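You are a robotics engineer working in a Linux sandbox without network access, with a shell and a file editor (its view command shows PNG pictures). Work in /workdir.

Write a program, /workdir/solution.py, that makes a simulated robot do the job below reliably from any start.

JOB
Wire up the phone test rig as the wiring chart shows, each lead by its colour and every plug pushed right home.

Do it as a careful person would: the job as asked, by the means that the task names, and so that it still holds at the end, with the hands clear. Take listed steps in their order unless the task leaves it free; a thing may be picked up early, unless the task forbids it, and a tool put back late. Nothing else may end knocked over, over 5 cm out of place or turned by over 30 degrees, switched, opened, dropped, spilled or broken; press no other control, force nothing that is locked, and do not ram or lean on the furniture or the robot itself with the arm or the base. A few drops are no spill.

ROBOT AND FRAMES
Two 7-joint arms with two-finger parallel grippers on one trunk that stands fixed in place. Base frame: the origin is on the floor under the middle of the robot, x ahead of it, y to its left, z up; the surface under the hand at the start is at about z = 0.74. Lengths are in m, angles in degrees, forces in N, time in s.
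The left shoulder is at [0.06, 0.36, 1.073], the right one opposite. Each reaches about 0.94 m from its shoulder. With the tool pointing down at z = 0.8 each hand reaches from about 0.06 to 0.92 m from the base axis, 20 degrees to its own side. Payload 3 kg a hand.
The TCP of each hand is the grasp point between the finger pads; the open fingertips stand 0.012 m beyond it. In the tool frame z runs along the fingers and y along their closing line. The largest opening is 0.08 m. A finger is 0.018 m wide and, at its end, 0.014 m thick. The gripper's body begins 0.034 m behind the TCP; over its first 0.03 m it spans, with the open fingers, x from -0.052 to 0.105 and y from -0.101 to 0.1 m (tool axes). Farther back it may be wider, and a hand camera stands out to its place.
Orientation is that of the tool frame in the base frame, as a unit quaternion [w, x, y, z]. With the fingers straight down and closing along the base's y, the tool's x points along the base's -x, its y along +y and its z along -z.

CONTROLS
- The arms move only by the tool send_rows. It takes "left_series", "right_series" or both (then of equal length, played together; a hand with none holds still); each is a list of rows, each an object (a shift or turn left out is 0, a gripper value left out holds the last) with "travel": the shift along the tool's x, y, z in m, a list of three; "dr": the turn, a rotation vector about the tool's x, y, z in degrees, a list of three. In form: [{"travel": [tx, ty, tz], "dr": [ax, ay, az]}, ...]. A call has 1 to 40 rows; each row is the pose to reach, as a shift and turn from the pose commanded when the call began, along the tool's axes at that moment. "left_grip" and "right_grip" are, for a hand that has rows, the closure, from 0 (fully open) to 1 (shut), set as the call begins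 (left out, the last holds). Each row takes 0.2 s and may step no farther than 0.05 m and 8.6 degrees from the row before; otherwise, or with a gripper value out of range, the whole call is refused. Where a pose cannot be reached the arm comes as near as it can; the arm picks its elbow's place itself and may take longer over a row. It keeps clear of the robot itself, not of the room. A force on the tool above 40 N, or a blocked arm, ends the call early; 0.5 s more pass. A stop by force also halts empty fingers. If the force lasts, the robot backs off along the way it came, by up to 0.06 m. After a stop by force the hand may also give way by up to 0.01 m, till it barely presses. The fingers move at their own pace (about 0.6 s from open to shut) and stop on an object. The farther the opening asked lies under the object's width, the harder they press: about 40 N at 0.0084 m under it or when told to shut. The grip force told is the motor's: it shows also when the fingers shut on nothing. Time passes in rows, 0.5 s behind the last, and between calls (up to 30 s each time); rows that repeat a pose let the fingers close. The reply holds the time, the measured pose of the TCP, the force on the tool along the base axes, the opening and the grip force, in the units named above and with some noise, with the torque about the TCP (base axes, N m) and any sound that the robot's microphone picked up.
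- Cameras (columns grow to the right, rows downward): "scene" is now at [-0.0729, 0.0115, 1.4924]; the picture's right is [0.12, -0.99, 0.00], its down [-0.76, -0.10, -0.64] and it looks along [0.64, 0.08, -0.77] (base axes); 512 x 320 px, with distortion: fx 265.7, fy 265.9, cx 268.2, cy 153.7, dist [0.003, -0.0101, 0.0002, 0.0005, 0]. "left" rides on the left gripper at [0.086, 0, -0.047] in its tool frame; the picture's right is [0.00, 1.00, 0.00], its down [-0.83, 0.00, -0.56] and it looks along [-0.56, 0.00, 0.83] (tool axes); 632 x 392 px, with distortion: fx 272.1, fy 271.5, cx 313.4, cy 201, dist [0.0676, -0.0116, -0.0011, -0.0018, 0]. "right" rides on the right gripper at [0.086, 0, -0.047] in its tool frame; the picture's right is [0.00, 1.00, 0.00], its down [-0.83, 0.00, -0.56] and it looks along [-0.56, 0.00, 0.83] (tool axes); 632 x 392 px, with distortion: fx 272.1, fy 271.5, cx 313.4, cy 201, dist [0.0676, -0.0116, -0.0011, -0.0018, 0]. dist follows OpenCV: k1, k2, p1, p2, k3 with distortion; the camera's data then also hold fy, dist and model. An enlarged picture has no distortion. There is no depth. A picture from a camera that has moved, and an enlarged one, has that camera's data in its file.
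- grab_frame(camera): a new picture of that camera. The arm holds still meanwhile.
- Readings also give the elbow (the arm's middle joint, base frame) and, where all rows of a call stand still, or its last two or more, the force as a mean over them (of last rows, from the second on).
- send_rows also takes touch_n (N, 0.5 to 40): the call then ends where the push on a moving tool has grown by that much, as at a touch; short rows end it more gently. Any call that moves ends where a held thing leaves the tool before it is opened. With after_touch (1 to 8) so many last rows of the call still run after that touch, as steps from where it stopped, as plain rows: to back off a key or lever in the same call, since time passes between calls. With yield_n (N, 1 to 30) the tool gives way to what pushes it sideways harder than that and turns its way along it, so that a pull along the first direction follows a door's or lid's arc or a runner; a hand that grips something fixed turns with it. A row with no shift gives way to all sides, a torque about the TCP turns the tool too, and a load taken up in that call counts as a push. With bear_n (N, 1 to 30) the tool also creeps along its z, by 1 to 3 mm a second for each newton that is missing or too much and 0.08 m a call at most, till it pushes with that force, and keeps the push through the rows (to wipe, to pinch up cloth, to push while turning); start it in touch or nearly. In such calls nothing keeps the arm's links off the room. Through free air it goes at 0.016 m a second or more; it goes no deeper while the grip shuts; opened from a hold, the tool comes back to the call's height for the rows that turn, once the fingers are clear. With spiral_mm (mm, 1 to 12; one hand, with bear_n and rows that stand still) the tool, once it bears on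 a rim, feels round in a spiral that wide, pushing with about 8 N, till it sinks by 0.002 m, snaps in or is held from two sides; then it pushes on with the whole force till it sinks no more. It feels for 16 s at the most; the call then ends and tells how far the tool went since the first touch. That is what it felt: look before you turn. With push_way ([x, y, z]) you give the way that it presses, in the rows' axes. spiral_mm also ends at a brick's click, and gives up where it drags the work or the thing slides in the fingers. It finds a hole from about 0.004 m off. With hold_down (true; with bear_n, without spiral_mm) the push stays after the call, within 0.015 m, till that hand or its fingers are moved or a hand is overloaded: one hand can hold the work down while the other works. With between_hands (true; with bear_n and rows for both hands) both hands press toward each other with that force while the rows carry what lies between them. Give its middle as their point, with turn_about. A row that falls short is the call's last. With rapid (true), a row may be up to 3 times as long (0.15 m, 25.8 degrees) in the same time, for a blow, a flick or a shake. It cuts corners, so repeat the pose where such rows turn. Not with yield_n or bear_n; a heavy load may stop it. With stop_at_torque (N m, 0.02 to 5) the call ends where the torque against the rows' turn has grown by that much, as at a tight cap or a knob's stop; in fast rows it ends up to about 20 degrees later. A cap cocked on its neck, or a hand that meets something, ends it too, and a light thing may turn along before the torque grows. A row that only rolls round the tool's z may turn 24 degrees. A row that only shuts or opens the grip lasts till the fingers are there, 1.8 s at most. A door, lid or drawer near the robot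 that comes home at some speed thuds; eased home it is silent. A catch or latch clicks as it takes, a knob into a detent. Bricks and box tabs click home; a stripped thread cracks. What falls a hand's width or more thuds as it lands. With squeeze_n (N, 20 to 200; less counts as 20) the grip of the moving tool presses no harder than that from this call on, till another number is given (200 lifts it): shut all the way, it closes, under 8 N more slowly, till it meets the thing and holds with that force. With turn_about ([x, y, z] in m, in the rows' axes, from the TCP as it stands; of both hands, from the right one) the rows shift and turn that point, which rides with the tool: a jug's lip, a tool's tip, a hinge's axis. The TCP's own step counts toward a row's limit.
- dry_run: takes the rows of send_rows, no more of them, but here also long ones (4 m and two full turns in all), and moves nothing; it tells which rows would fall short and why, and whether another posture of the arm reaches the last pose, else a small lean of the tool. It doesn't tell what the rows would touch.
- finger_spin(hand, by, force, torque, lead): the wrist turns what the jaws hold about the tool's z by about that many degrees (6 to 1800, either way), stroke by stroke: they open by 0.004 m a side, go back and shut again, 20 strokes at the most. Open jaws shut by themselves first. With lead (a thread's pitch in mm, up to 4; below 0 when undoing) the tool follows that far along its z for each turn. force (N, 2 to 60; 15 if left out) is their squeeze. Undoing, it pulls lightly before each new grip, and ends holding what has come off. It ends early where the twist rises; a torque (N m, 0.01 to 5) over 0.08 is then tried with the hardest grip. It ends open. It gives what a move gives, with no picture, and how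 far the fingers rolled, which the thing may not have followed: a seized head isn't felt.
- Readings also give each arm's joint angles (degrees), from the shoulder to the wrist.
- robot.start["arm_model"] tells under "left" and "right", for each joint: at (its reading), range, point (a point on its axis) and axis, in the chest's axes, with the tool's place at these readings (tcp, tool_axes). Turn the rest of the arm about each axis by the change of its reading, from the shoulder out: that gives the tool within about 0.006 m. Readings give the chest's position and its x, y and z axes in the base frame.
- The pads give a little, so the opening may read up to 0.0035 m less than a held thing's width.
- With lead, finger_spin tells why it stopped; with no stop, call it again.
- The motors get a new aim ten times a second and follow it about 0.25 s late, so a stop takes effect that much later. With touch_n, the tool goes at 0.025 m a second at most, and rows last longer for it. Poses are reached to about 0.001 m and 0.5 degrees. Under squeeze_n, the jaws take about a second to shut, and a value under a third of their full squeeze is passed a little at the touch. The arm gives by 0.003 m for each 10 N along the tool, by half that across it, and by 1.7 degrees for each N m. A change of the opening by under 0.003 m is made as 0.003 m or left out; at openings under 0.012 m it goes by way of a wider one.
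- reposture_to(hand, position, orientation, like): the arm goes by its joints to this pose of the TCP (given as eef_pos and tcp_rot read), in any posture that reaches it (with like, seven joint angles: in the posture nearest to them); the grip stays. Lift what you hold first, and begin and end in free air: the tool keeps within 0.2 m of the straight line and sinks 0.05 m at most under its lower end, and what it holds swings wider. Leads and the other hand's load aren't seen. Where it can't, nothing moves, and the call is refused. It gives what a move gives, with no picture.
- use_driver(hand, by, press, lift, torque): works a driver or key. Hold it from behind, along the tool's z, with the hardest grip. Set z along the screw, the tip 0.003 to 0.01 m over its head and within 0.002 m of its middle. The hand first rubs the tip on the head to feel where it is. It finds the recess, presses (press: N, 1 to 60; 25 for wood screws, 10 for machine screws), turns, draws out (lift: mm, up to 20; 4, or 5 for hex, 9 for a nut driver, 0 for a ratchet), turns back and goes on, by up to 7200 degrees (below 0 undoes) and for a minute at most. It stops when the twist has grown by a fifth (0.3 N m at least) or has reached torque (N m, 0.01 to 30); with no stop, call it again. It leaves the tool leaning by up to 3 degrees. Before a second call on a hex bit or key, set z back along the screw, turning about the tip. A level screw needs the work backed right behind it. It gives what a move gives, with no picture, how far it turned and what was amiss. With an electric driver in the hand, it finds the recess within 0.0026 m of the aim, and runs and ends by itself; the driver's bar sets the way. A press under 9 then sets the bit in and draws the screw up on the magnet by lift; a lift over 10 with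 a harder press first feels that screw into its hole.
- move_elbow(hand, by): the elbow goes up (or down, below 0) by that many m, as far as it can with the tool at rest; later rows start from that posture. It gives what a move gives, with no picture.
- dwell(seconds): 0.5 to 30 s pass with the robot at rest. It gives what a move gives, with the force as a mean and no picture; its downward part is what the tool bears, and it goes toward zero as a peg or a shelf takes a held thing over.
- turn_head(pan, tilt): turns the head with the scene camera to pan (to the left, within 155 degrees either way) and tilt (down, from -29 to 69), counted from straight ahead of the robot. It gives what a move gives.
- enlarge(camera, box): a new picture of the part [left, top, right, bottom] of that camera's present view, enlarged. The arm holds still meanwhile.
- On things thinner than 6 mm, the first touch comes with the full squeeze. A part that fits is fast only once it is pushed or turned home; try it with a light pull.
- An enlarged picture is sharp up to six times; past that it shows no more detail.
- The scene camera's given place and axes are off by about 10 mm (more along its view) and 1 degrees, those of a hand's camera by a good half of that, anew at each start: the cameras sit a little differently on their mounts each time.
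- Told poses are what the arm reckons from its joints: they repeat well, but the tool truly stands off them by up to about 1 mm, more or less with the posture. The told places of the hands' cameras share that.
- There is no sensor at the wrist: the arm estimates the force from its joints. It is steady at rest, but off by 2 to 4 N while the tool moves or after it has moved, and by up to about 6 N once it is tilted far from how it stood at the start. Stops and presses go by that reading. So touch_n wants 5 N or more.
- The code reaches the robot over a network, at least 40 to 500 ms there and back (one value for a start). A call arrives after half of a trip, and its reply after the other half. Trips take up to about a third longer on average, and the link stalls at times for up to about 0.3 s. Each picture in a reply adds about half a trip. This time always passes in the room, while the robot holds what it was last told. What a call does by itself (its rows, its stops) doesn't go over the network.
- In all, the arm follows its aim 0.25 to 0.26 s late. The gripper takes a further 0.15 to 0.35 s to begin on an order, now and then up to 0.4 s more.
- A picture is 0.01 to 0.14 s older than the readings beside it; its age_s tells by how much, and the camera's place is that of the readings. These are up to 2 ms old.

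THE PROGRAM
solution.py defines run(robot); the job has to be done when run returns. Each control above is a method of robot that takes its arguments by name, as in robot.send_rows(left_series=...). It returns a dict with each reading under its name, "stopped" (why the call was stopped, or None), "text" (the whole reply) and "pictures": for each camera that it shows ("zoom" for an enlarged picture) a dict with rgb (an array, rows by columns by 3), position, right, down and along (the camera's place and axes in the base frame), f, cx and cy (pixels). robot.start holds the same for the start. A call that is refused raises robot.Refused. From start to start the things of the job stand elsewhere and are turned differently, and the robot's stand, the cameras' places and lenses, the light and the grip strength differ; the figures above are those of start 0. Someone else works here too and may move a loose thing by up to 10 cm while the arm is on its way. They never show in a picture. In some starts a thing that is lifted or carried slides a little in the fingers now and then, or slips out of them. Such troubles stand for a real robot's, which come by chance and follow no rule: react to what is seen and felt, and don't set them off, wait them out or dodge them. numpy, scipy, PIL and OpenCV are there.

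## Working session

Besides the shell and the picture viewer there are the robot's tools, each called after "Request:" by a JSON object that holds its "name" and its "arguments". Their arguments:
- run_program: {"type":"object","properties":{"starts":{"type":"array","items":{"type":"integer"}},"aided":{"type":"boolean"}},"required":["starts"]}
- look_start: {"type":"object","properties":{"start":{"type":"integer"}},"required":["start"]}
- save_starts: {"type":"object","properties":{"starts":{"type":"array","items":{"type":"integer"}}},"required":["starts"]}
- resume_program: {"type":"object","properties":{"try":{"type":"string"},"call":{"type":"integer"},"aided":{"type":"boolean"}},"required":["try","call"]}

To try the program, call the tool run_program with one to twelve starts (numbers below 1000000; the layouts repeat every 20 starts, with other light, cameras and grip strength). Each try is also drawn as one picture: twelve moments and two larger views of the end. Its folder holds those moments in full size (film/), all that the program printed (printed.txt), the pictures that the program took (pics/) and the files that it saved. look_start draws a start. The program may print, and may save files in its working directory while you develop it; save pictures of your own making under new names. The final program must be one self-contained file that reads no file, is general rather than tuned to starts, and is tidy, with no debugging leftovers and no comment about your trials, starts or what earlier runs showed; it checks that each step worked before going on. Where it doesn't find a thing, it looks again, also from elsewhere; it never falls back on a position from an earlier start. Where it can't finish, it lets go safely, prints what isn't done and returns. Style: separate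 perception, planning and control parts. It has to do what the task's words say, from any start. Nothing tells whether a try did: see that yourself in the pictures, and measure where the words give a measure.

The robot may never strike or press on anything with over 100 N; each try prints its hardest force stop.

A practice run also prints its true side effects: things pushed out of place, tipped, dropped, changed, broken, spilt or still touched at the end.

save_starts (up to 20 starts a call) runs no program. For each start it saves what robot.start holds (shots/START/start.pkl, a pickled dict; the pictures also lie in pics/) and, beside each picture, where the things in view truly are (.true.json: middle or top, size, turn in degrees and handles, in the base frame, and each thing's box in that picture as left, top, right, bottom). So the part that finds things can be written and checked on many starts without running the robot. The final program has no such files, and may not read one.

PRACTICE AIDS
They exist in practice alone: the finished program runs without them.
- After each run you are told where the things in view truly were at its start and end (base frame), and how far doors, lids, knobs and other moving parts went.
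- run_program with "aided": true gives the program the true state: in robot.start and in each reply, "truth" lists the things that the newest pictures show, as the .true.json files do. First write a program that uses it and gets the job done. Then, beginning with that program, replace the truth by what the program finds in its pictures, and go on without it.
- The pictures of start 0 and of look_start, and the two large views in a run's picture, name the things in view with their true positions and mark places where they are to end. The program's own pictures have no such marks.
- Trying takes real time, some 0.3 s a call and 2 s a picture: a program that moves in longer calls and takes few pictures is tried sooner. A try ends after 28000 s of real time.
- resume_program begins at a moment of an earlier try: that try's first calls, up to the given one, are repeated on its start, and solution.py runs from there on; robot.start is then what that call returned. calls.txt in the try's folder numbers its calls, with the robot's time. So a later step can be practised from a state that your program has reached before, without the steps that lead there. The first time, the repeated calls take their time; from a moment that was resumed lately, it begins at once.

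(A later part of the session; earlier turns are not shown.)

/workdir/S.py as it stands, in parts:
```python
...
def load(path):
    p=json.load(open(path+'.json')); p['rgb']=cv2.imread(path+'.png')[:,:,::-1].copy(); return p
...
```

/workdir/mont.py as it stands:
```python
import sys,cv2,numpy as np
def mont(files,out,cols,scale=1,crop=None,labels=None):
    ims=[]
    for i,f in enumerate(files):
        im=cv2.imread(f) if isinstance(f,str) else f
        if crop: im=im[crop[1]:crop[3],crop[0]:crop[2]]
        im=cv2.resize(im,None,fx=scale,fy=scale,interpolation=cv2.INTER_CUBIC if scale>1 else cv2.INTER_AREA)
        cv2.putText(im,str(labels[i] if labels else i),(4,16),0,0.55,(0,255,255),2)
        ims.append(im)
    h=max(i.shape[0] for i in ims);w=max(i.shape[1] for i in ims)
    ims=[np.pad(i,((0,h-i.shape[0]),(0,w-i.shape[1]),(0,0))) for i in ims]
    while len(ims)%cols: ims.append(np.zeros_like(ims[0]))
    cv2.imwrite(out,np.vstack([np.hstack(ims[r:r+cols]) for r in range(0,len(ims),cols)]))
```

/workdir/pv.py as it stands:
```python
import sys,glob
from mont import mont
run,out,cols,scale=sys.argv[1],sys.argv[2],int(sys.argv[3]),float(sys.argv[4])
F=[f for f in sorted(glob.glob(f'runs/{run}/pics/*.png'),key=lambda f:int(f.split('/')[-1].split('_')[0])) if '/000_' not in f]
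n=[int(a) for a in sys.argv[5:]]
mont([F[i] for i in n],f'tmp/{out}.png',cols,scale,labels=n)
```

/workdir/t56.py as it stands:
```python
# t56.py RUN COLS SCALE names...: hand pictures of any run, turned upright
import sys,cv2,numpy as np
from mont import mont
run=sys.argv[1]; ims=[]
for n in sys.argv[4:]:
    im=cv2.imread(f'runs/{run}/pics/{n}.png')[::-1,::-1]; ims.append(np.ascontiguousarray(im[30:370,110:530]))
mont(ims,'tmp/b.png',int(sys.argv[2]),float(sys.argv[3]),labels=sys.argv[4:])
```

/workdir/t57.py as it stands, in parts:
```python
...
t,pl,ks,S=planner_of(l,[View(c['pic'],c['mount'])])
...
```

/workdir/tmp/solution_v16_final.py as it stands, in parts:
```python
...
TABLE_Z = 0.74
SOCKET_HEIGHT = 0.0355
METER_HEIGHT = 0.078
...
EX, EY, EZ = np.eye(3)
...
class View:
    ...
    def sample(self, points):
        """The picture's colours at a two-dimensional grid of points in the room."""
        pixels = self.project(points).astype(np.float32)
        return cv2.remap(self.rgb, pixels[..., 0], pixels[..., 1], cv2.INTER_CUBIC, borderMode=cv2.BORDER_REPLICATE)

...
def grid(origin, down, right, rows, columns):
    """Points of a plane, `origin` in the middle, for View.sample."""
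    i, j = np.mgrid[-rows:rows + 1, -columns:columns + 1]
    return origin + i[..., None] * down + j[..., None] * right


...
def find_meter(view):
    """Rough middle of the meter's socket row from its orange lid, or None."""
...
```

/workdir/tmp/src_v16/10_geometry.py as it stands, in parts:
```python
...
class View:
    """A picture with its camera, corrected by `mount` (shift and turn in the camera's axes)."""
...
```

View /workdir/tmp/b.png

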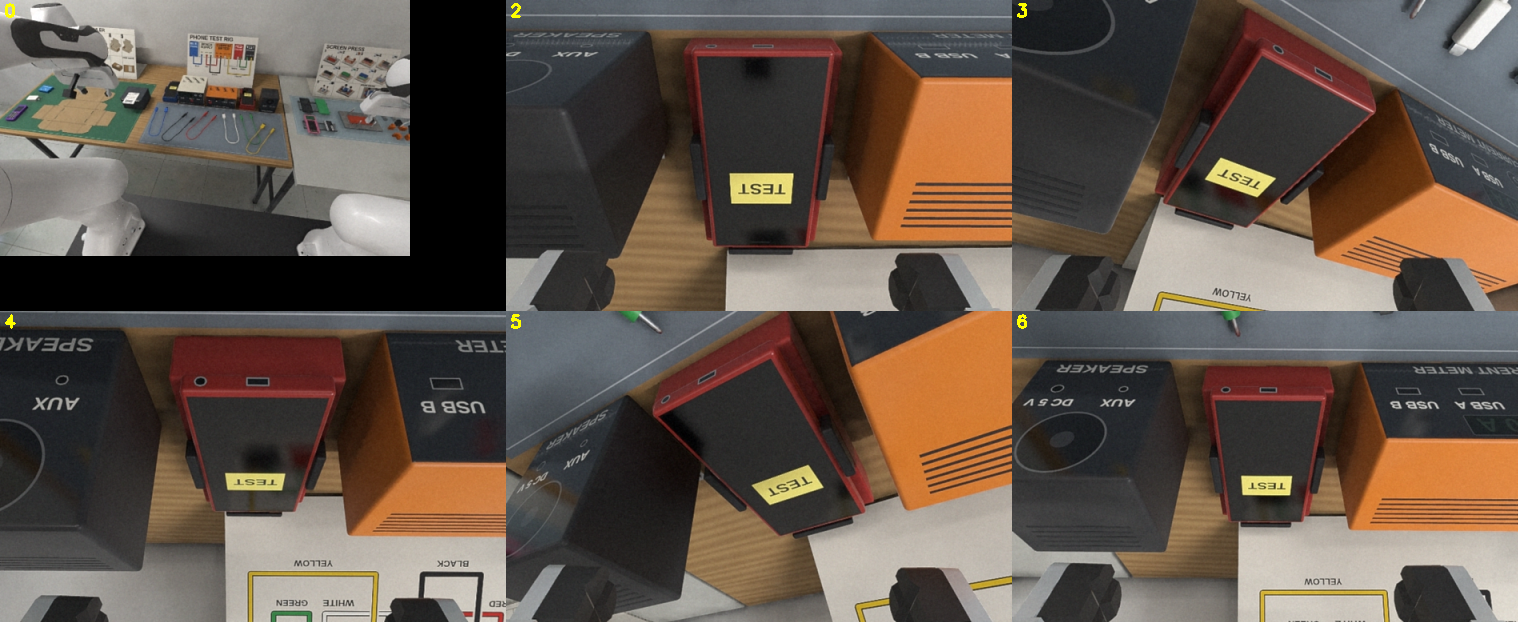

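```bash
cd /workdir && cat src/10_geometry.py | sed -n '60,131p'; cat src/25_chart.py; cat > t69.py <<'EOF'
from S import *
import glob
FACE={0:(.705,-.05),1:(.705,.05),2:(.605,.05),3:(.605,-.05),4:(.655,0),5:(.605,.05),6:(.655,0),7:(.705,0),8:(.605,-.05),9:(.605,-.05),10:(.605,-.15),11:(.655,0),12:(.705,-.05),13:(.655,0),14:(.605,-.15),15:(.705,-.05),16:(.605,-.05),17:(.655,-.1),18:(.655,-.1),19:(.705,.05)}
def true_meter(s): return np.array([FACE[s%20][0],FACE[s%20][1]+0.0122,TABLE_Z+SOCKET_HEIGHT])
if __name__=='__main__':
    E={}
    for d in sorted(glob.glob('runs/0[1234]*')):
        s=int(d.split('start')[1]); f=[x for x in sorted(glob.glob(d+'/pics/*_scene.png')) if '000_' not in x]
        if f and s not in E:
            m=find_meter(View(load(f[0][:-4])))
            E[s]=None if m is None else (m-true_meter(s))[:2]*1000
    A=np.array([e for e in E.values() if e is not None]); print(len(E),len(A),A.mean(0),A.std(0)); print(sorted((round(e[0]),round(e[1]),s) for s,e in E.items() if e is not None and np.linalg.norm(e)>32))
EOF
python3 t69.py
```

```text
    return (angle + 180.0) % 360.0 - 180.0


class View:
    """A picture with its camera, corrected by `mount` (shift and turn in the camera's axes)."""

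    def __init__(self, picture, mount=None):
        self.picture = picture
        self.rgb = picture["rgb"]
        self.size = np.array(self.rgb.shape[1::-1])
        self.axes = np.array([picture["right"], picture["down"], picture["along"]], float).T
        self.position = np.array(picture["position"], float)
        if mount is not None:
            self.position = self.position + self.axes @ mount[:3]
            self.axes = self.axes @ turn(mount[3:])
        self.focal = np.array([picture["f"], picture.get("fy", picture["f"])], float)
        self.centre = np.array([picture["cx"], picture["cy"]], float)
        self.dist = np.array(picture.get("dist", np.zeros(5)), float)
        self.hidden = np.zeros(self.rgb.shape[:2], np.uint8)

    def hide(self, *solids):
        """Leaves out what these convex things, given by their corners, cover."""
        for corners in solids:
            cv2.fillConvexPoly(self.hidden, cv2.convexHull(np.rint(self.project(corners)).astype(np.int32)), 1)
        return self

    def project(self, points):
        local = (np.asarray(points) - self.position) @ self.axes
        depth = np.maximum(local[..., 2], 1e-3)
        x, y = local[..., 0] / depth, local[..., 1] / depth
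        if self.dist.any():
            k1, k2, p1, p2, k3 = self.dist
            r2 = np.minimum(x * x + y * y, 3.0)
            radial = 1 + r2 * (k1 + r2 * (k2 + r2 * k3))
            x, y = (x * radial + 2 * p1 * x * y + p2 * (r2 + 2 * x * x),
                    y * radial + p1 * (r2 + 2 * y * y) + 2 * p2 * x * y)
        return np.stack([x, y], -1) * self.focal + self.centre

    def shows(self, points, margin=0):
        pixels = self.project(points)
        inside = ((pixels >= margin) & (pixels <= self.size - 1 - margin)).all(-1)
        column, row = np.moveaxis(np.clip(pixels, 0, self.size - 1).astype(int), -1, 0)
        return inside & (self.hidden[row, column] == 0)

    def sample(self, points):
        """The picture's colours at a two-dimensional grid of points in the room."""
        pixels = self.project(points).astype(np.float32)
        return cv2.remap(self.rgb, pixels[..., 0], pixels[..., 1], cv2.INTER_CUBIC, borderMode=cv2.BORDER_REPLICATE)

    def box_round(self, point, zoom):
        half = self.size / zoom / 2
        middle = np.clip(self.project(point), half, self.size - half)
        return [int(round(v)) for v in (*(middle - half), *(middle + half))]


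def grid(origin, down, right, rows, columns):
    """Points of a plane, `origin` in the middle, for View.sample."""
    i, j = np.mgrid[-rows:rows + 1, -columns:columns + 1]
    return origin + i[..., None] * down + j[..., None] * right


def box_points(low, high, spacing=1.0):
    """Points on the faces of a box, no farther apart than `spacing`."""
    axes = [np.linspace(a, b, int(np.ceil(abs(b - a) / spacing)) + 1) for a, b in zip(low, high)]
    points = np.stack(np.meshgrid(*axes), -1).reshape(-1, 3)
    return points[(np.isclose(points, low) | np.isclose(points, high)).any(1)]


def finger_boxes(opening, margin=0.0):
    """Opposite corners of the two fingers' ends, in the tool's axes."""
    return [((-0.009 - margin, side * (opening / 2 - margin), -0.034),
             (0.009 + margin, side * (opening / 2 + 0.014 + margin), 0.011 + margin)) for side in (1, -1)]


# ======================================================================
# Perception: the wiring chart
# ======================================================================

CHART_UP = np.array([np.sin(np.radians(22)), 0.0, np.cos(np.radians(22))])


def chart_place(meter):
    """About where the chart's drawing stands behind the rig."""
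    return np.array([meter[0] + 0.28, meter[1], TABLE_Z + 0.16])


def largest_blob(mask):
    """Middle column, lowest row, width and height of the largest solid patch, or None."""
    solid = cv2.morphologyEx(cv2.morphologyEx(mask.astype(np.uint8), cv2.MORPH_CLOSE, np.ones((7, 3))),
                             cv2.MORPH_OPEN, np.ones((13, 25)))
    count, labels, stats, _ = cv2.connectedComponentsWithStats(solid)
    if count < 2:
        return None
    best = 1 + stats[1:, 4].argmax()
    top, width, height = stats[best, 1:4]
    foot = np.nonzero(labels[top + height - 13:top + height] == best)[1]
    return np.array([foot.mean(), top + height, width, height])


def read_chart(view, meter):
    """The colour of the wire that the chart draws to each socket, or None where it can't be read."""
    step = 0.001
    points = grid(chart_place(meter), -step * CHART_UP, -step * EY, 170, 340)
    rgb = view.sample(points)
    tint = tint_of(rgb)
    paper = lightness_of(rgb) > np.percentile(lightness_of(rgb), 85)
    tint -= np.median(tint[paper], 0)
    above_rig = view.shows(points)
    above_rig[250:] = False
    blue, red = (largest_blob((likeness(tint, colour) > 0.55) & above_rig) for colour in ("blue", "red"))
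    if blue is None or red is None or not 4.5 < (red[0] - blue[0]) / blue[2] < 6.5:
        return None

    # The drawing is to scale: the two phones' boxes stand over their sockets.
    along = (red[:2] - blue[:2]) / (SOCKETS[0].offset - SOCKETS[8].offset)
    down = np.array([-along[1], along[0]])
    shares = []
    for socket in SOCKETS:
        wire = grid(blue[:2] + (SOCKETS[0].offset - socket.offset) * along + 0.025 * down, 0.002 * down, 0.001 * along, 6, 9)
        across = cv2.remap(rgb, *np.moveaxis(wire.astype(np.float32), -1, 0), cv2.INTER_LINEAR).mean(0)
        across = ndimage.uniform_filter1d(across, 4, axis=0)
        wire_tint = tint_of(across) - np.median(tint_of(rgb)[paper], 0)
        share = {colour: min(likeness(wire_tint, colour).max(), 1.0) for colour in TINTS}
        darkness = np.log((across.max() + 8) / (across.max(1).min() + 8))
        plain = 1 - max(share.values()) / 0.7
        share["black"], share["white"] = min(darkness, plain), min(1.2 - darkness, plain)
        shares.append([share[colour] for colour in COLOURS])

    # Each lead has two ends.
    ends = np.repeat(shares, 2, axis=1)
    sockets, picks = linear_sum_assignment(-ends)
    DEBUG("chart", least=ends[sockets, picks].min(), margin=np.diff(np.sort(shares, 1)[:, -2:]).min())
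    return [COLOURS[pick // 2] for pick in picks] if ends[sockets, picks].min() > 0.25 else None
59 59 [ 4.8136 -0.522 ] [18.1196 10.8166]
[(-37, -8, 12), (-36, -12, 19), (31, 14, 82), (35, -7, 129), (35, -2, 122), (37, -2, 5), (55, 2, 121)]
```

```bash
cd /workdir && cat > t70.py <<'EOF'
from t69 import *
E={}
for d in sorted(glob.glob('runs/0[1234]*')):
    s=int(d.split('start')[1]); t=true_meter(s)
    if s in E or int(d[5:8]) in (22,25,35,36,43): continue
    best=None
    for f in glob.glob(d+'/pics/*_right.json'):
        p=np.array(json.load(open(f))['position']); c=np.linalg.norm((p-t-[-0.08,0,0])[:2]*[0.5,1])
        if best is None or c<best[0]: best=(c,f[:-5])
    v=View(load(best[1])); m=find_meter(v)
    lid=cv2.cvtColor(v.sample(grid(np.r_[t[0]+0.015,t[1],TABLE_Z+METER_HEIGHT],0.002*EX,0.004*EY,2,15)),cv2.COLOR_RGB2HSV).reshape(-1,3)
    wood=cv2.cvtColor(v.sample(grid(np.r_[t[0]+0.02,t[1]-0.097,TABLE_Z],0.002*EX,0.001*EY,2,1)),cv2.COLOR_RGB2HSV).reshape(-1,3)
    E[s]=None if m is None else (m-t)[:2]*1000
    if m is None or np.linalg.norm(E[s])>20: print(s,round(best[0],2),E[s],np.median(lid,0),np.median(wood,0))
A=np.array([e for e in E.values() if e is not None]); print(len(E),len(A),A.mean(0),A.std(0))
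EOF
python3 t70.py; ls runs/045_start124; ls runs/045_start124/pics/*_right.png | xargs -n1 basename | sed 's/_right.png//' | tr '\n' ' '; cat fin.py t57.py
```

```text
calls.txt
film
film.png
pics
printed.txt
solution.py
000 021 059 070 083 093 096 107 117 120 130 140 143 153 162 186 194 197 208 415 423 426 453 461 470 478 481 492 499 503 512 519 547 554 567 573 576 613 618 621 630 635 646 651 654 663 668 671 681 686 689 706 711 714 773 777 780 # helpers for replaying final-build runs
from t25 import *
import os,glob
def cal(run,side):
    f=f'tmp/cal_{run}_{side}.pkl'
    if not os.path.exists(f):
        P=sorted(glob.glob(f'runs/{run}/pics/*.json'),key=lambda f:int(f.split('/')[-1].split('_')[0])); i=[n for n,p in enumerate(P) if p.endswith(side+'.json')][1]
        meter=find_meter(View(load(f'runs/{run}/pics/003_scene')))
        pickle.dump(calibrate([load(p[:-5]) for p in P[i-5:i]],meter),open(f,'wb'))
    return pickle.load(open(f,'rb'))
def entry(run,side,name,ins=(),gap=0.02):
    mount,S=cal(run,side); p=load(f'runs/{run}/pics/{name}'); R=np.array([p['right'],p['down'],p['along']]).T@CAMERA_AXES.T; R=Rotation.from_matrix(R).as_matrix()
    return dict(cam=side,pic=p,mount=mount,sockets=S,ins=list(ins),gap=gap,pose=(np.array(p['position'])-R@CAMERA_PLACE,R))
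from fin import *
run='041_start104'; ins=[5,6,7,8,9,10,11]
c=entry(run,'left','428_zoom',ins); l=entry(run,'left','429_left',ins); c['plug']=('red','banana',np.array([0.527,0.0434,0.7454]),-2.,0.8)
im=replay([c,l],1,4)
t,pl,ks,S=planner_of(l,[View(c['pic'],c['mount'])])
crop=lambda a:cv2.cvtColor(cv2.resize((a*255).astype(np.uint8),None,fx=2,fy=2)[:500,410:910],cv2.COLOR_GRAY2BGR)
plug=refit_plug(View(c['pic'],c['mount']),Plug(*c['plug']))
for g in pl._direct_grasps(plug,S[4])[:6]: print(np.round([*g[1:6],g.cost],3),g.entry,g.blockers)
sheet([im,crop(t.shares['black']),crop(pl.lying['black']*0.7+pl.cables*0.3)])Traceback (most recent call last):
  File "/workdir/t70.py", line 10, in <module>
    v=View(load(best[1])); m=find_meter(v)
                ~~~~^^^
TypeError: 'NoneType' object is not subscriptable
```

```bash
cd /workdir && sed -i 's/^    v=View(load(best/    if best is None: continue\n&/' t70.py && python3 t70.py; python3 t56.py 045_start124 6 0.62 059_right 083_right 107_right 130_right 153_right 186_right 208_right 423_right 461_right 478_right 499_right 512_right 519_right 547_right 567_right 573_right 613_right 630_right 646_right 663_right 681_right 706_right 773_right 780_right
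```

```text
110 0.04 None [ 16.  36. 115.] [11. 69. 52.]
130 0.04 None [90.  9. 93.] [115.  33.  46.]
150 0.03 None [ 9. 25. 77.] [120.  12.  41.]
60 0.01 [ 11.  -20.2] [ 14. 172. 245.] [105.  60.  60.]
68 0.03 None [ 13. 186. 240.] [14. 53. 57.]
73 0.05 None [ 14. 181. 220.] [102.  24. 239.]
75 0.05 [  2.  -20.2] [ 13. 173. 238.] [105.  53.  67.]
96 0.04 None [ 12. 197. 221.] [ 13. 163.  68.]
98 0.07 None [ 13. 150. 232.] [ 8. 30. 93.]
18 0.06 None [ 13. 168. 251.] [13. 18. 60.]
108 0.03 None [110.  14. 140.] [109.  53.  52.]
109 0.04 None [ 12. 147. 158.] [ 14. 147.  45.]
13 0.03 None [ 10.  29. 101.] [ 13. 168.  38.]
3 0.05 None [  5.  20. 184.] [120.  29.  55.]
9 0.04 None [ 13. 170. 247.] [ 11. 114.  74.]
11 0.05 None [ 13. 170. 219.] [111.  42.  54.]
8 0.03 None [ 14.   9. 110.] [110.  39.  60.]
122 0.01 None [ 14. 188. 254.] [ 13. 189. 240.]
123 0.05 None [102.  36. 180.] [108.  77.  40.]
125 0.04 None [ 14.  33. 247.] [ 13. 139.  66.]
127 0.03 None [ 14. 165. 210.] [12. 50. 52.]
128 0.03 None [ 14. 174. 204.] [ 14. 118.  48.]
129 0.04 None [105.  13.  83.] [ 11. 114.  71.]
59 38 [ 2.3158 -3.4105] [5.7588 5.322 ]
```

View /workdir/tmp/b.png

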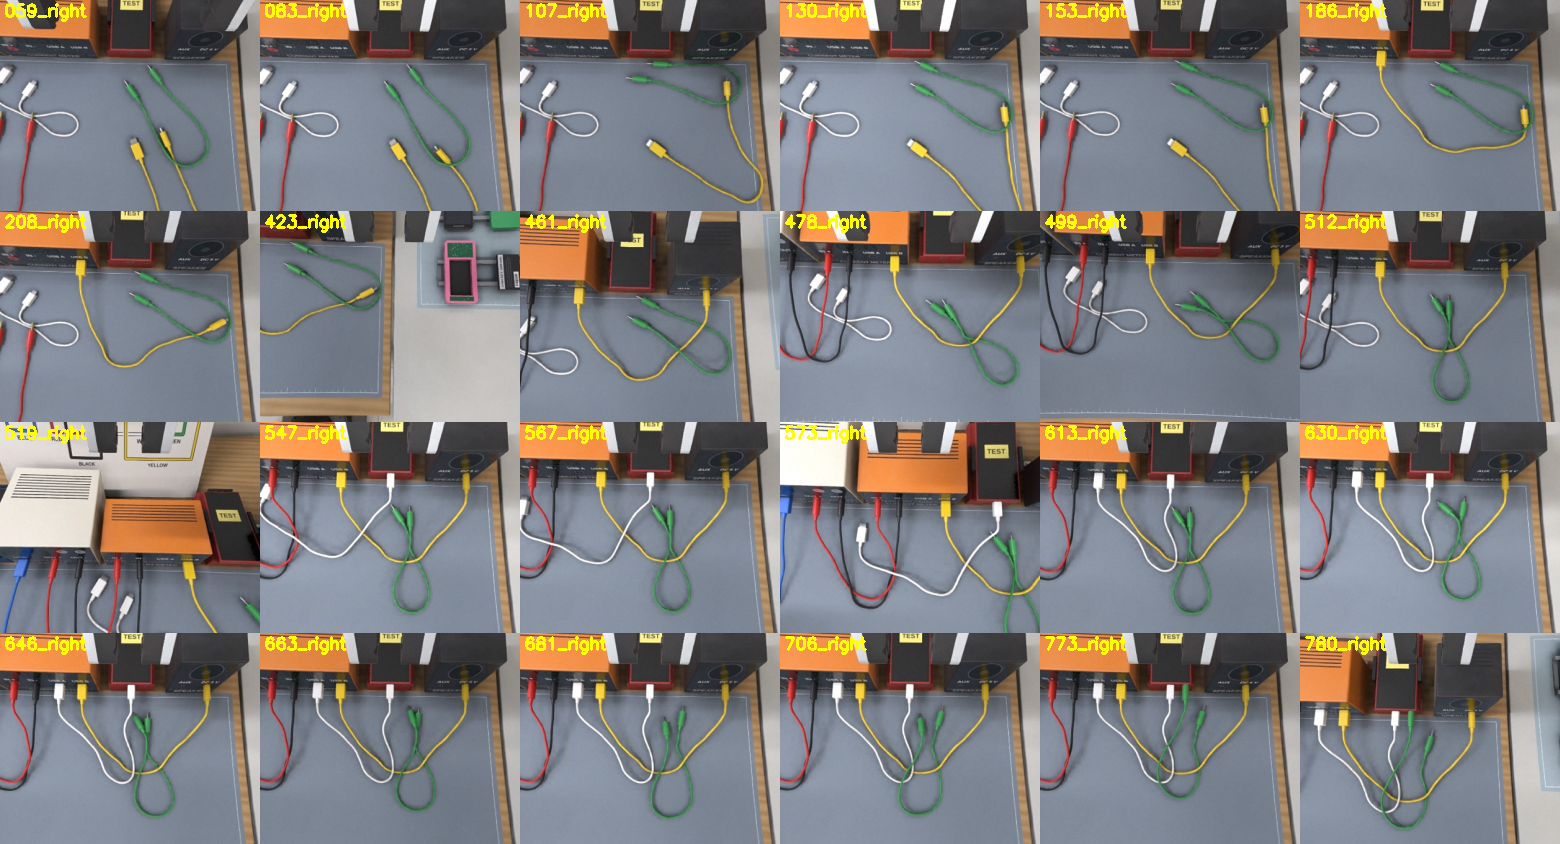

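```bash
cd /workdir && python3 - <<'EOF'
L=[l.split() for l in open('runs/045_start124/calls.txt')]
t=0;out=[];cur=[]
for l in L:
    d=float(l[1])-t; t=float(l[1])
    if l[3] in('send_rows','reposture_to'): cur.append((int(l[0]),('R' if l[3][0]=='r' else '')+f'{d:.1f}'))
    elif l[3]=='grab_frame':
        if len(cur)>4: print(cur[0][0],f't={t:.0f}',' '.join(c[1] for c in cur))
        cur=[]
    elif cur and cur[-1][1]!='e': cur.append((int(l[0]),'e'))
EOF
grep -h -B3 -A2 "its limit" runs/0[34]*/out.txt | grep -v "push\|probe\|posture\|heights\|close\|MISHAP" | cut -d' ' -f3- | sed 's/shift=.*grasp/grasp/; s/[()]//g; s/draw.*//' | cut -c1-150 | tail -60
```

```text
5 t=35 3.2 2.3 e 2.3 e 2.3 e 2.2 e 2.0 e 13.3 1.8
25 t=78 5.1 2.6 R3.2 2.1 e 2.2 e 2.3 e 2.3 e 2.1 e 14.6 1.8
59 t=131 R5.6 2.0 3.3 1.6 4.8 1.6 8.9 2.1
80 t=173 3.5 3.5 1.6 9.1 1.4 8.8 1.7
100 t=210 3.2 3.3 1.6 4.7 1.4 8.8 2.0
120 t=247 3.5 3.4 1.0 4.2 2.0 8.8 2.2
137 t=301 R3.4 2.8 e 3.6 1.5 1.5 10.7 e 1.3 1.2 1.5 1.2 1.0 1.0 1.0 0.8 2.0 1.3 6.3 1.8
169 t=338 R5.7 3.0 3.4 1.6 1.3 1.6 8.9 1.8
195 t=402 R3.8 2.4 e 3.6 1.6 1.5 7.7 e 1.5 1.1 1.8 1.2 1.2 1.2 1.0 0.9 1.0 0.8 2.3 1.4 6.3 1.8
226 t=456 R3.8 2.2 e 3.6 1.5 1.5 10.3 e 1.2 1.2 1.6 1.2 1.1 1.2 1.0 1.0 1.0 0.9 0.8 2.0 1.5 6.4 2.0
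257 t=509 R5.5 2.6 e 3.6 1.0 1.6 1.5 6.0 e 1.2 1.2 1.6 1.2 1.1 1.2 1.0 1.0 1.3 1.0 0.8 0.7 2.0 1.4 6.4 1.8
289 t=567 R4.1 3.0 e 3.6 1.6 1.4 7.7 e 1.4 1.2 1.7 1.2 1.2 1.2 0.8 1.5 1.2 1.6 1.0 0.9 1.0 1.0 1.0 0.8 0.7 1.6 1.4 6.4 1.8
324 t=613 R5.3 2.4 e 3.6 1.6 1.5 6.5 e 1.3 1.2 1.6 1.1 1.0 1.0 1.0 0.8 1.5 1.4 6.3 1.8
349 t=654 R3.4 2.8 e 3.6 1.4 1.5 5.2 e 1.2 1.2 1.9 1.0 1.0 0.9 1.0 0.8 1.6 1.4 6.3 1.8
384 t=715 R3.4 3.0 e 3.6 1.4 1.5 6.2 e 1.4 1.2 1.6 1.2 0.7 1.4 1.2 1.6 1.0 1.0 0.9 1.0 0.8 1.4 1.3 6.5 1.8
417 t=754 R5.4 2.4 3.4 1.9 6.8 1.8 8.6 1.8
436 t=786 R3.6 3.0 e 3.6 1.1 1.8 1.2 8.6 1.8 e
457 t=821 4.1 3.4 1.5 5.0 1.5 8.9 1.7 e
473 t=882 R5.0 2.1 e 1.0 3.0 2.3 2.0 e 2.4 1.6 2.1 12.1 e 1.3 1.2 1.7 1.2 1.0 1.0 1.0 0.7 2.0 1.4 6.3 1.8 e
506 t=918 3.8 0.8 2.9 1.0 1.6 2.1 1.6 4.6 1.4 8.8 2.1 e
528 t=981 3.4 e 1.0 2.9 0.9 1.6 e 2.4 1.6 2.2 8.4 e 1.2 1.2 1.8 1.2 1.0 0.9 0.8 2.0 1.2 1.6 1.0 1.0 0.9 1.0 1.0 0.8 0.8 2.0 1.3 6.4 1.9 e
571 t=1014 3.5 3.4 1.6 6.6 1.4 8.8 1.8 e
585 t=1044 3.7 3.4 0.9 1.6 4.5 1.4 8.8 1.8 e
603 t=1078 4.0 3.4 1.6 6.3 1.4 8.8 1.8 e
620 t=1109 3.9 3.3 1.4 4.4 1.6 8.8 1.7 e
637 t=1148 4.3 e 3.6 1.0 1.6 1.5 4.8 e 3.2 1.6 1.5 8.7 1.8 e
661 t=1234 4.3 e 3.6 1.6 1.4 4.8 e 1.3 1.2 1.6 1.2 1.1 1.6 e 1.5 1.2 1.6 1.2 1.2 1.0 1.5 1.2 1.2 1.0 1.6 1.2 1.0 1.6 1.0 1.0 1.5 1.2 1.2 1.0 1.6 1.2 1.1 1.0 1.0 1.0 0.7 1.6 1.4 1.6 1.0 1.0 0.9 1.0 1.0 1.0 0.8 0.7 1.7 1.3 6.5 1.8 e
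p215   >> stopped=stopped in row 8 right hand: the force on the tool passed its limit at 40 N the readings are from after the stop; the commanded pose
p216 hold shift=[-6.6 -0.2  0.9] q=0.5554 up=0.7156 pitch=0 edge=0
p216 socket score=0.6406 shift=[ 0.      0.2689 -0.3956]
p216   >> stopped=stopped in row 7 right hand: the force on the tool passed its limit at 44 N the readings are from after the stop; the commanded pose
--
p160 STEP k=8 grasp=-76.988, 0.0, 0.083, 0.004, 0.013, 74.798 entry=None 
p160   >> stopped=stopped in row 2 right hand: the force on the tool passed its limit at 40 N the readings are from after the stop; the commanded pose
p160 gripped gap=0 force=[-0.4  1.9 -0.9] err=[-0.4972  0.5893  0.6   ]
--
p172 STEP k=8 grasp=-64.96, 0.0, 0.075, 0.004, 0.013, 64.994 entry=None 
p172   >> stopped=stopped in row 1 right hand: the force on the tool passed its limit at 40 N the readings are from after the stop; the commanded pose
p172 gripped gap=0 force=[ 0.9  0.5 -2.9] err=[-0.6  1.4  0.7]
--
p193 STEP k=8 grasp=-52.162, 0.0, 0.067, 0.004, 0.013, 55.074 entry=None 
p193 gripped gap=0 force=[-1.1  2.7  2.8] err=[-0.4585  0.6321  0.5   ]
p193   >> stopped=stopped in row 1 right hand: the force on the tool passed its limit at 67 N the readings are from after the stop; the commanded pose
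p194 seat colour=white kind=phone shift=[ 0.2729 -0.5914] q=0.1864
--
p200 STEP k=8 grasp=-57.673, 0.0, 0.083, 0.004, 0.013, 71.901 entry=None 
p200   >> stopped=stopped in row 1 right hand: the force on the tool passed its limit at 40 N the readings are from after the stop; the commanded pose
p200 gripped gap=0 force=[ 1.9  0.1 -1.3] err=[-0.5862 -0.1746  0.6   ]
--
p264 STEP k=8 grasp=-54.174, 0.0, 0.099, 0.004, 0.013, 87.376 entry=None 
p264 gripped gap=0 force=[0.1 1.5 2.1] err=[-0.112  -0.6638  0.4   ]
p264   >> stopped=stopped in row 1 right hand: the force on the tool passed its limit at 41 N the readings are from after the stop; the commanded pose
p265 seat colour=white kind=phone shift=[ 0.1657 -0.5486] q=0.1826
--
p63 gripped gap=0.0147 force=[-1.8 -0.8  1.5] err=[ 0.3475  0.768  -0.3143]
p64 hold shift=[-4.7 -0.8  2.3] q=0.5302 up=2.106 pitch=-0.25 edge=0.5436
p64 socket score=0.6396 shift=[ 0.      0.5129 -0.2704]
p64   >> stopped=stopped in row 7 right hand: the force on the tool passed its limit at 41 N the readings are from after the stop; the commanded pose 
p65 hold shift=[ 2.6  0.2 -1.2] q=0.5329 up=-0.9911 pitch=2.75 edge=0.5504
p65 socket score=0.6684 shift=[ 0.      0.4395 -0.326 ]
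p65   >> stopped=stopped in row 8 right hand: the force on the tool passed its limit at 42 N the readings are from after the stop; the commanded pose 
--
p84 gripped gap=0.0149 force=[1.3 2.9 3. ] err=[0.6169 0.5191 0.7857]
p85 hold shift=[-8.8 -1.   2.9] q=0.5308 up=2.736 pitch=-0.75 edge=0.3188
p85 socket score=0.6417 shift=[ 0.      0.0724 -0.4919]
p85   >> stopped=stopped in row 4 right hand: the force on the tool passed its limit at 40 N the readings are from after the stop; the commanded pose 
p86 hold shift=[10.   0.4 -2. ] q=0.5596 up=-1.399 pitch=0 edge=0
p86 socket score=0.7358 shift=[ 0.    -0.299 -0.378]
p86   >> stopped=stopped in row 8 right hand: the force on the tool passed its limit at 41 N the readings are from after the stop; the commanded pose 
--
p84 gripped gap=0.0148 force=[ 0.   1.1 -1.1] err=[-0.4706  0.1949  0.0857]
p85 hold shift=[-8.2  1.4  2.6] q=0.5353 up=2.388 pitch=-0.5 edge=0.6581
p85 socket score=0.6445 shift=[ 0.      0.3693 -0.3418]
p85   >> stopped=stopped in row 6 right hand: the force on the tool passed its limit at 44 N the readings are from after the stop; the commanded pose 
p86 hold shift=[10.8 -1.4 -2.2] q=0.6433 up=-1.505 pitch=0 edge=0
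p86 socket score=0.7399 shift=[ 0.      0.3376 -0.0389]
p86   >> stopped=stopped in row 7 right hand: the force on the tool passed its limit at 42 N the readings are from after the stop; the commanded pose 
--
p45 STEP k=11 grasp=38.793, 0.0, 0.052, 0.004, 0.013, 38.0 entry=None 
p45   >> stopped=stopped in row 1 right hand: the force on the tool passed its limit at 40 N the readings are from after the stop; the commanded pose 
p45 gripped gap=0.0015 force=[1.  0.8 1.2] err=[ 0.2369 -0.2859  0.7   ]
p47 plug colour=white q={'phone': 0.8, 'usb': 0.44} at=[0.5999 0.0486] yaw=-29.33 coarse=0.8264
--
p109 STEP k=10 grasp=6.628, 28.0, 0.026, 0.011, 0.04, 44.4 entry=None 
p110 hover d=[0.1292 0.1108 0.    ] yaw=-0.1569 q=0.8784
p110   >> stopped=stopped in row 1 right hand: the force on the tool passed its limit at 40 N the readings are from after the stop; the commanded pose
p110 gripped gap=0.0141 force=[ 0.9 -1.   3.4] err=[-2.7  4.8  9. ]
```

```bash
cd /workdir && sed -n 119,125p runs/045_start124/calls.txt && cat > solution.py <<'EOF'
def run(robot):
    def go(tag,n=3,dz=0.0,**k):
        r=robot.send_rows(right_series=[{'travel':[0,0,dz]}]*n,**k)
        print(tag,r['right_finger_gap'],r['right_finger_force'],r['right_contact_force'],r['right_eef_pos'],str(r['stopped'])[:170])
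    print(robot.start['right_eef_pos'],robot.start['right_finger_gap'])
    robot.enlarge(camera='right',box=[230,250,400,355])
    go('shut',right_grip=1)
    robot.enlarge(camera='right',box=[230,250,400,355])
    go('open',right_grip=1-0.013/0.08)
    robot.enlarge(camera='right',box=[230,250,400,355])
EOF
```

```text
119 221.4 s grab_frame
120 224.9 s send_rows
121 228.3 s send_rows
122 229.3 s send_rows
123 233.5 s send_rows
124 235.5 s send_rows
125 244.3 s send_rows
```

Request:
{"name": "resume_program", "arguments": {"try": "045_start124", "call": 121, "aided": true}}

```text
start 124: the program ran to its end; ended at 231 s after 5 calls; force stops 1, the hardest at 40 N; side effects: none; picture: runs/046_start124/film.png
truly, at the start (base frame, m): blue lead middle [0.492, 0.331, 0.742]; blue phone plug middle [0.599, 0.36, 0.744], turned -89.0 degrees; blue usb plug middle [0.6, 0.304, 0.744], turned -89.0 degrees; red lead middle [0.407, 0.077, 0.742]; red banana plug middle [0.519, 0.101, 0.745], turned -92.0 degrees; red banana plug middle [0.517, 0.045, 0.745], turned -92.0 degrees; black lead middle [0.434, 0.232, 0.742]; black banana plug middle [0.549, 0.233, 0.745], turned -104.0 degrees; black banana plug middle [0.536, 0.179, 0.745], turned -104.0 degrees; white lead middle [0.539, 0.036, 0.742]; white usb plug middle [0.614, 0.105, 0.744], turned -119.0 degrees; white phone plug middle [0.587, 0.056, 0.744], turned -119.0 degrees; yellow lead middle [0.389, -0.221, 0.742]; yellow usb plug middle [0.477, -0.153, 0.744], turned -67.0 degrees; yellow power plug middle [0.5, -0.204, 0.745], turned -67.0 degrees; green lead middle [0.518, -0.226, 0.743]
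truly, at the end (base frame, m): blue lead middle [0.492, 0.331, 0.742]; blue phone plug middle [0.599, 0.36, 0.744], turned -89.0 degrees; blue usb plug middle [0.6, 0.304, 0.744], turned -89.0 degrees; red lead middle [0.407, 0.077, 0.742]; red banana plug middle [0.519, 0.101, 0.745], turned -92.0 degrees; red banana plug middle [0.517, 0.045, 0.745], turned -92.0 degrees; black lead middle [0.434, 0.232, 0.742]; black banana plug middle [0.549, 0.233, 0.745], turned -104.0 degrees; black banana plug middle [0.536, 0.179, 0.745], turned -104.0 degrees; white lead middle [0.539, 0.036, 0.742]; white usb plug middle [0.614, 0.105, 0.744], turned -119.0 degrees; white phone plug middle [0.587, 0.056, 0.744], turned -119.0 degrees; yellow lead middle [0.423, -0.277, 0.742]; yellow usb plug middle [0.48, -0.154, 0.744], turned -35.0 degrees; yellow power plug middle [0.547, -0.313, 0.746], turned -88.0 degrees; green lead middle [0.568, -0.261, 0.745]
[0.499, -0.3178, 0.7522] 0.0125
shut 0.0018 41.6 [-0.4, 0.9, 4.1] [0.4989, -0.3178, 0.7522] None
open 0.0128 0.1 [0.3, 0.4, -0.3] [0.4987, -0.3182, 0.7524] stopped in row 1 (right hand): the force on the tool passed its limit at 40 N (the readings are from after the stop); the commanded pose is now the measured one
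```

```bash
cd /workdir && cat > solution.py <<'EOF'
def run(robot):
    z0=robot.start['right_eef_pos'][2]; S={'z':z0}
    def go(n=3,z=None,**k):
        dz=0.0 if z is None else S['z']-z
        r=robot.send_rows(right_series=[{'travel':[0,0,dz*min(1,(i+1)/3)]} for i in range(n)],**k); S['z']=r['right_eef_pos'][2]
        s=r['stopped']; return f"{r['right_finger_gap']*1000:.1f}/{r['right_finger_force']:.0f}N"+('' if not s else '!'+s.split('limit at')[-1][:4])
    OPEN=1-0.013/0.08
    for name,h,k in (('full',0,dict(right_grip=1,squeeze_n=200)),('sq20',0,dict(right_grip=1,squeeze_n=20)),('2mm',0,dict(right_grip=1-0.002/0.08,squeeze_n=200)),('full+0.7',0.0007,dict(right_grip=1,squeeze_n=200)),('full',0,dict(right_grip=1,squeeze_n=200))):
        out=[]
        for i in range(7):
            go(z=z0+h); a=go(6,**k); b=go(3,right_grip=OPEN); out.append(a+(' open'+b[b.index('!'):] if '!' in b else ''))
        print(name,S['z'],' | '.join(out))
        robot.enlarge(camera='right',box=[230,250,400,355])
EOF
```

```text
(no output)
```

Request:
{"name": "resume_program", "arguments": {"try": "045_start124", "call": 121, "aided": true}}

```text
start 124: the program ran to its end; ended at 395 s after 110 calls; force stops 2, the hardest at 40 N; side effects: none; picture: runs/047_start124/film.png
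truly, at the start (base frame, m): blue lead middle [0.492, 0.331, 0.742]; blue phone plug middle [0.599, 0.36, 0.744], turned -89.0 degrees; blue usb plug middle [0.6, 0.304, 0.744], turned -89.0 degrees; red lead middle [0.407, 0.077, 0.742]; red banana plug middle [0.519, 0.101, 0.745], turned -92.0 degrees; red banana plug middle [0.517, 0.045, 0.745], turned -92.0 degrees; black lead middle [0.434, 0.232, 0.742]; black banana plug middle [0.549, 0.233, 0.745], turned -104.0 degrees; black banana plug middle [0.536, 0.179, 0.745], turned -104.0 degrees; white lead middle [0.539, 0.036, 0.742]; white usb plug middle [0.614, 0.105, 0.744], turned -119.0 degrees; white phone plug middle [0.587, 0.056, 0.744], turned -119.0 degrees; yellow lead middle [0.389, -0.221, 0.742]; yellow usb plug middle [0.477, -0.153, 0.744], turned -67.0 degrees; yellow power plug middle [0.5, -0.204, 0.745], turned -67.0 degrees; green lead middle [0.518, -0.226, 0.743]
truly, at the end (base frame, m): blue lead middle [0.492, 0.331, 0.742]; blue phone plug middle [0.599, 0.36, 0.744], turned -89.0 degrees; blue usb plug middle [0.6, 0.304, 0.744], turned -89.0 degrees; red lead middle [0.407, 0.077, 0.742]; red banana plug middle [0.519, 0.101, 0.745], turned -92.0 degrees; red banana plug middle [0.517, 0.045, 0.745], turned -92.0 degrees; black lead middle [0.434, 0.232, 0.742]; black banana plug middle [0.549, 0.233, 0.745], turned -104.0 degrees; black banana plug middle [0.536, 0.179, 0.745], turned -104.0 degrees; white lead middle [0.539, 0.036, 0.742]; white usb plug middle [0.614, 0.105, 0.744], turned -119.0 degrees; white phone plug middle [0.587, 0.056, 0.744], turned -119.0 degrees; yellow lead middle [0.424, -0.278, 0.742]; yellow usb plug middle [0.48, -0.154, 0.744], turned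 -35.0 degrees; yellow power plug middle [0.55, -0.314, 0.746], turned -85.0 degrees; green lead middle [0.569, -0.261, 0.745]
full 0.7522 1.8/42N | 1.5/41N | 1.3/42N | 1.8/42N | 1.8/42N | 2.0/42N open! 40  | 2.0/42N
sq20 0.7522 2.6/21N | 2.6/21N | 2.6/22N | 2.6/21N | 2.6/21N | 2.6/22N | 2.4/22N
2mm 0.7522 3.1/8N | 2.0/42N!stop | 2.0/42N!stop | 3.1/8N!stop | 3.3/6N!stop | 3.3/6N!stop | 2.0/42N!stop
full+0.7 0.7529 2.0/42N | 2.0/42N | 2.0/42N | 2.0/42N | 2.0/42N | 2.0/42N | 2.0/42N
full 0.7524 2.0/41N | 2.0/42N | 2.0/42N open! 40  | 2.0/42N | 2.0/42N | 2.0/42N | 2.0/42N
```

```bash
cd /workdir && python3 pv.py 046_start124 b 3 0.7 0 1 2
```

```text
(no output)
```

View /workdir/tmp/b.png

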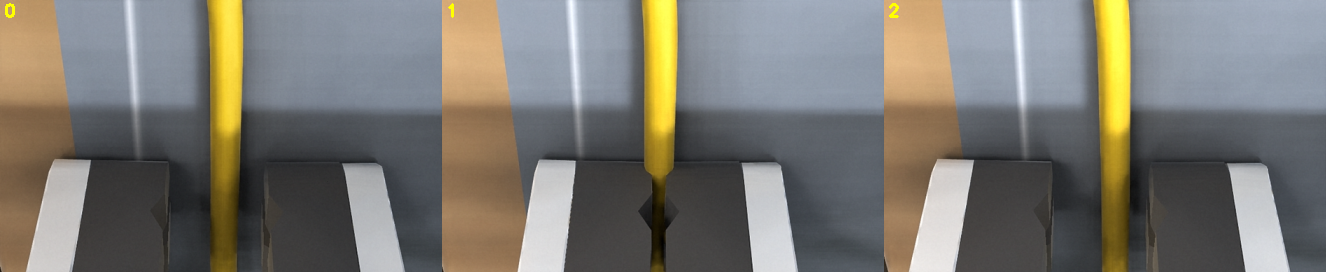

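```bash
cd /workdir && cat > solution.py <<'EOF'
import numpy as np
from scipy.spatial.transform import Rotation
def run(robot):
    p0=np.array(robot.start['right_eef_pos']); q=robot.start['right_tcp_rot']; R=Rotation.from_quat([*q[1:],q[0]]).as_matrix(); S={'p':p0.copy()}
    def go(n=3,to=None,**k):
        d=np.zeros(3) if to is None else R.T@(to-S['p'])
        r=robot.send_rows(right_series=[{'travel':(d*min(1,(i+1)/3)).tolist()} for i in range(n)],**k)
        s=r['stopped']; S['p']=np.array(r['right_eef_pos']) if s else S['p']+R@d; S['t']=r['time']
        return f"{r['right_finger_gap']*1e4:.0f}"+('' if not s else '!'+s.split('limit at')[-1][:4])
    OPEN=1-0.013/0.08; rng=np.random.default_rng(0)
    for sq,n in((20,70),(200,40)):
        out=[]
        for i in range(n):
            go(to=p0+[rng.uniform(-0.012,0.006),rng.uniform(-0.002,0.002),rng.uniform(-0.0006,0.0006)]); t=S['t']
            a=go(3,right_grip=1,squeeze_n=sq); t=S['t']-t; b=go(3,right_grip=OPEN); out.append(a+('o'+b[b.index('!'):] if '!' in b else ''))
        print(sq,round(t,1),' '.join(out))
EOF
```

```text
(no output)
```

Request:
{"name": "resume_program", "arguments": {"try": "045_start124", "call": 121, "aided": true}}

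```text
start 124: the program ran to its end; ended at 749 s after 330 calls; force stops 13, the hardest at 40 N; side effects: none; picture: runs/048_start124/film.png
truly, at the start (base frame, m): blue lead middle [0.492, 0.331, 0.742]; blue phone plug middle [0.599, 0.36, 0.744], turned -89.0 degrees; blue usb plug middle [0.6, 0.304, 0.744], turned -89.0 degrees; red lead middle [0.407, 0.077, 0.742]; red banana plug middle [0.519, 0.101, 0.745], turned -92.0 degrees; red banana plug middle [0.517, 0.045, 0.745], turned -92.0 degrees; black lead middle [0.434, 0.232, 0.742]; black banana plug middle [0.549, 0.233, 0.745], turned -104.0 degrees; black banana plug middle [0.536, 0.179, 0.745], turned -104.0 degrees; white lead middle [0.539, 0.036, 0.742]; white usb plug middle [0.614, 0.105, 0.744], turned -119.0 degrees; white phone plug middle [0.587, 0.056, 0.744], turned -119.0 degrees; yellow lead middle [0.389, -0.221, 0.742]; yellow usb plug middle [0.477, -0.153, 0.744], turned -67.0 degrees; yellow power plug middle [0.5, -0.204, 0.745], turned -67.0 degrees; green lead middle [0.518, -0.226, 0.743]
truly, at the end (base frame, m): blue lead middle [0.492, 0.331, 0.742]; blue phone plug middle [0.599, 0.36, 0.744], turned -89.0 degrees; blue usb plug middle [0.6, 0.304, 0.744], turned -89.0 degrees; red lead middle [0.407, 0.077, 0.742]; red banana plug middle [0.519, 0.101, 0.745], turned -92.0 degrees; red banana plug middle [0.517, 0.045, 0.745], turned -92.0 degrees; black lead middle [0.434, 0.232, 0.742]; black banana plug middle [0.549, 0.233, 0.745], turned -104.0 degrees; black banana plug middle [0.536, 0.179, 0.745], turned -104.0 degrees; white lead middle [0.539, 0.036, 0.742]; white usb plug middle [0.614, 0.105, 0.744], turned -119.0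 degrees; white phone plug middle [0.587, 0.056, 0.744], turned -119.0 degrees; yellow lead middle [0.426, -0.278, 0.742]; yellow usb plug middle [0.48, -0.154, 0.744], turned -35.0 degrees; yellow power plug middle [0.552, -0.313, 0.746], turned -85.0 degrees; green lead middle [0.571, -0.263, 0.744]
20 2.3 22 26 22 26 22 24 26o! 40  22 22 26 26 26 26 22 22 22 22 24 26 26 22 24 26 22 22 22 26 26 22 22 22 22 22 22 26o! 40  26 24 24 22 22 24 26 22o! 40  26 24 22 26 22 22 26 22 24 26 22 26 22 22 24 24 26 22 24 22 26 26 26 26 22 26 26
200 1.6 18 18 20 20 20 18 13 11 20 20 13 13 13 20 18 18 11 20 20 20 11 11 20 15 11 15 20 20 13 20 20 13 20 20 15 15 13 20 20 13
```

```bash
cd /workdir && cp tmp/solution_v14_final.py solution.py
```

```text
(no output)
```

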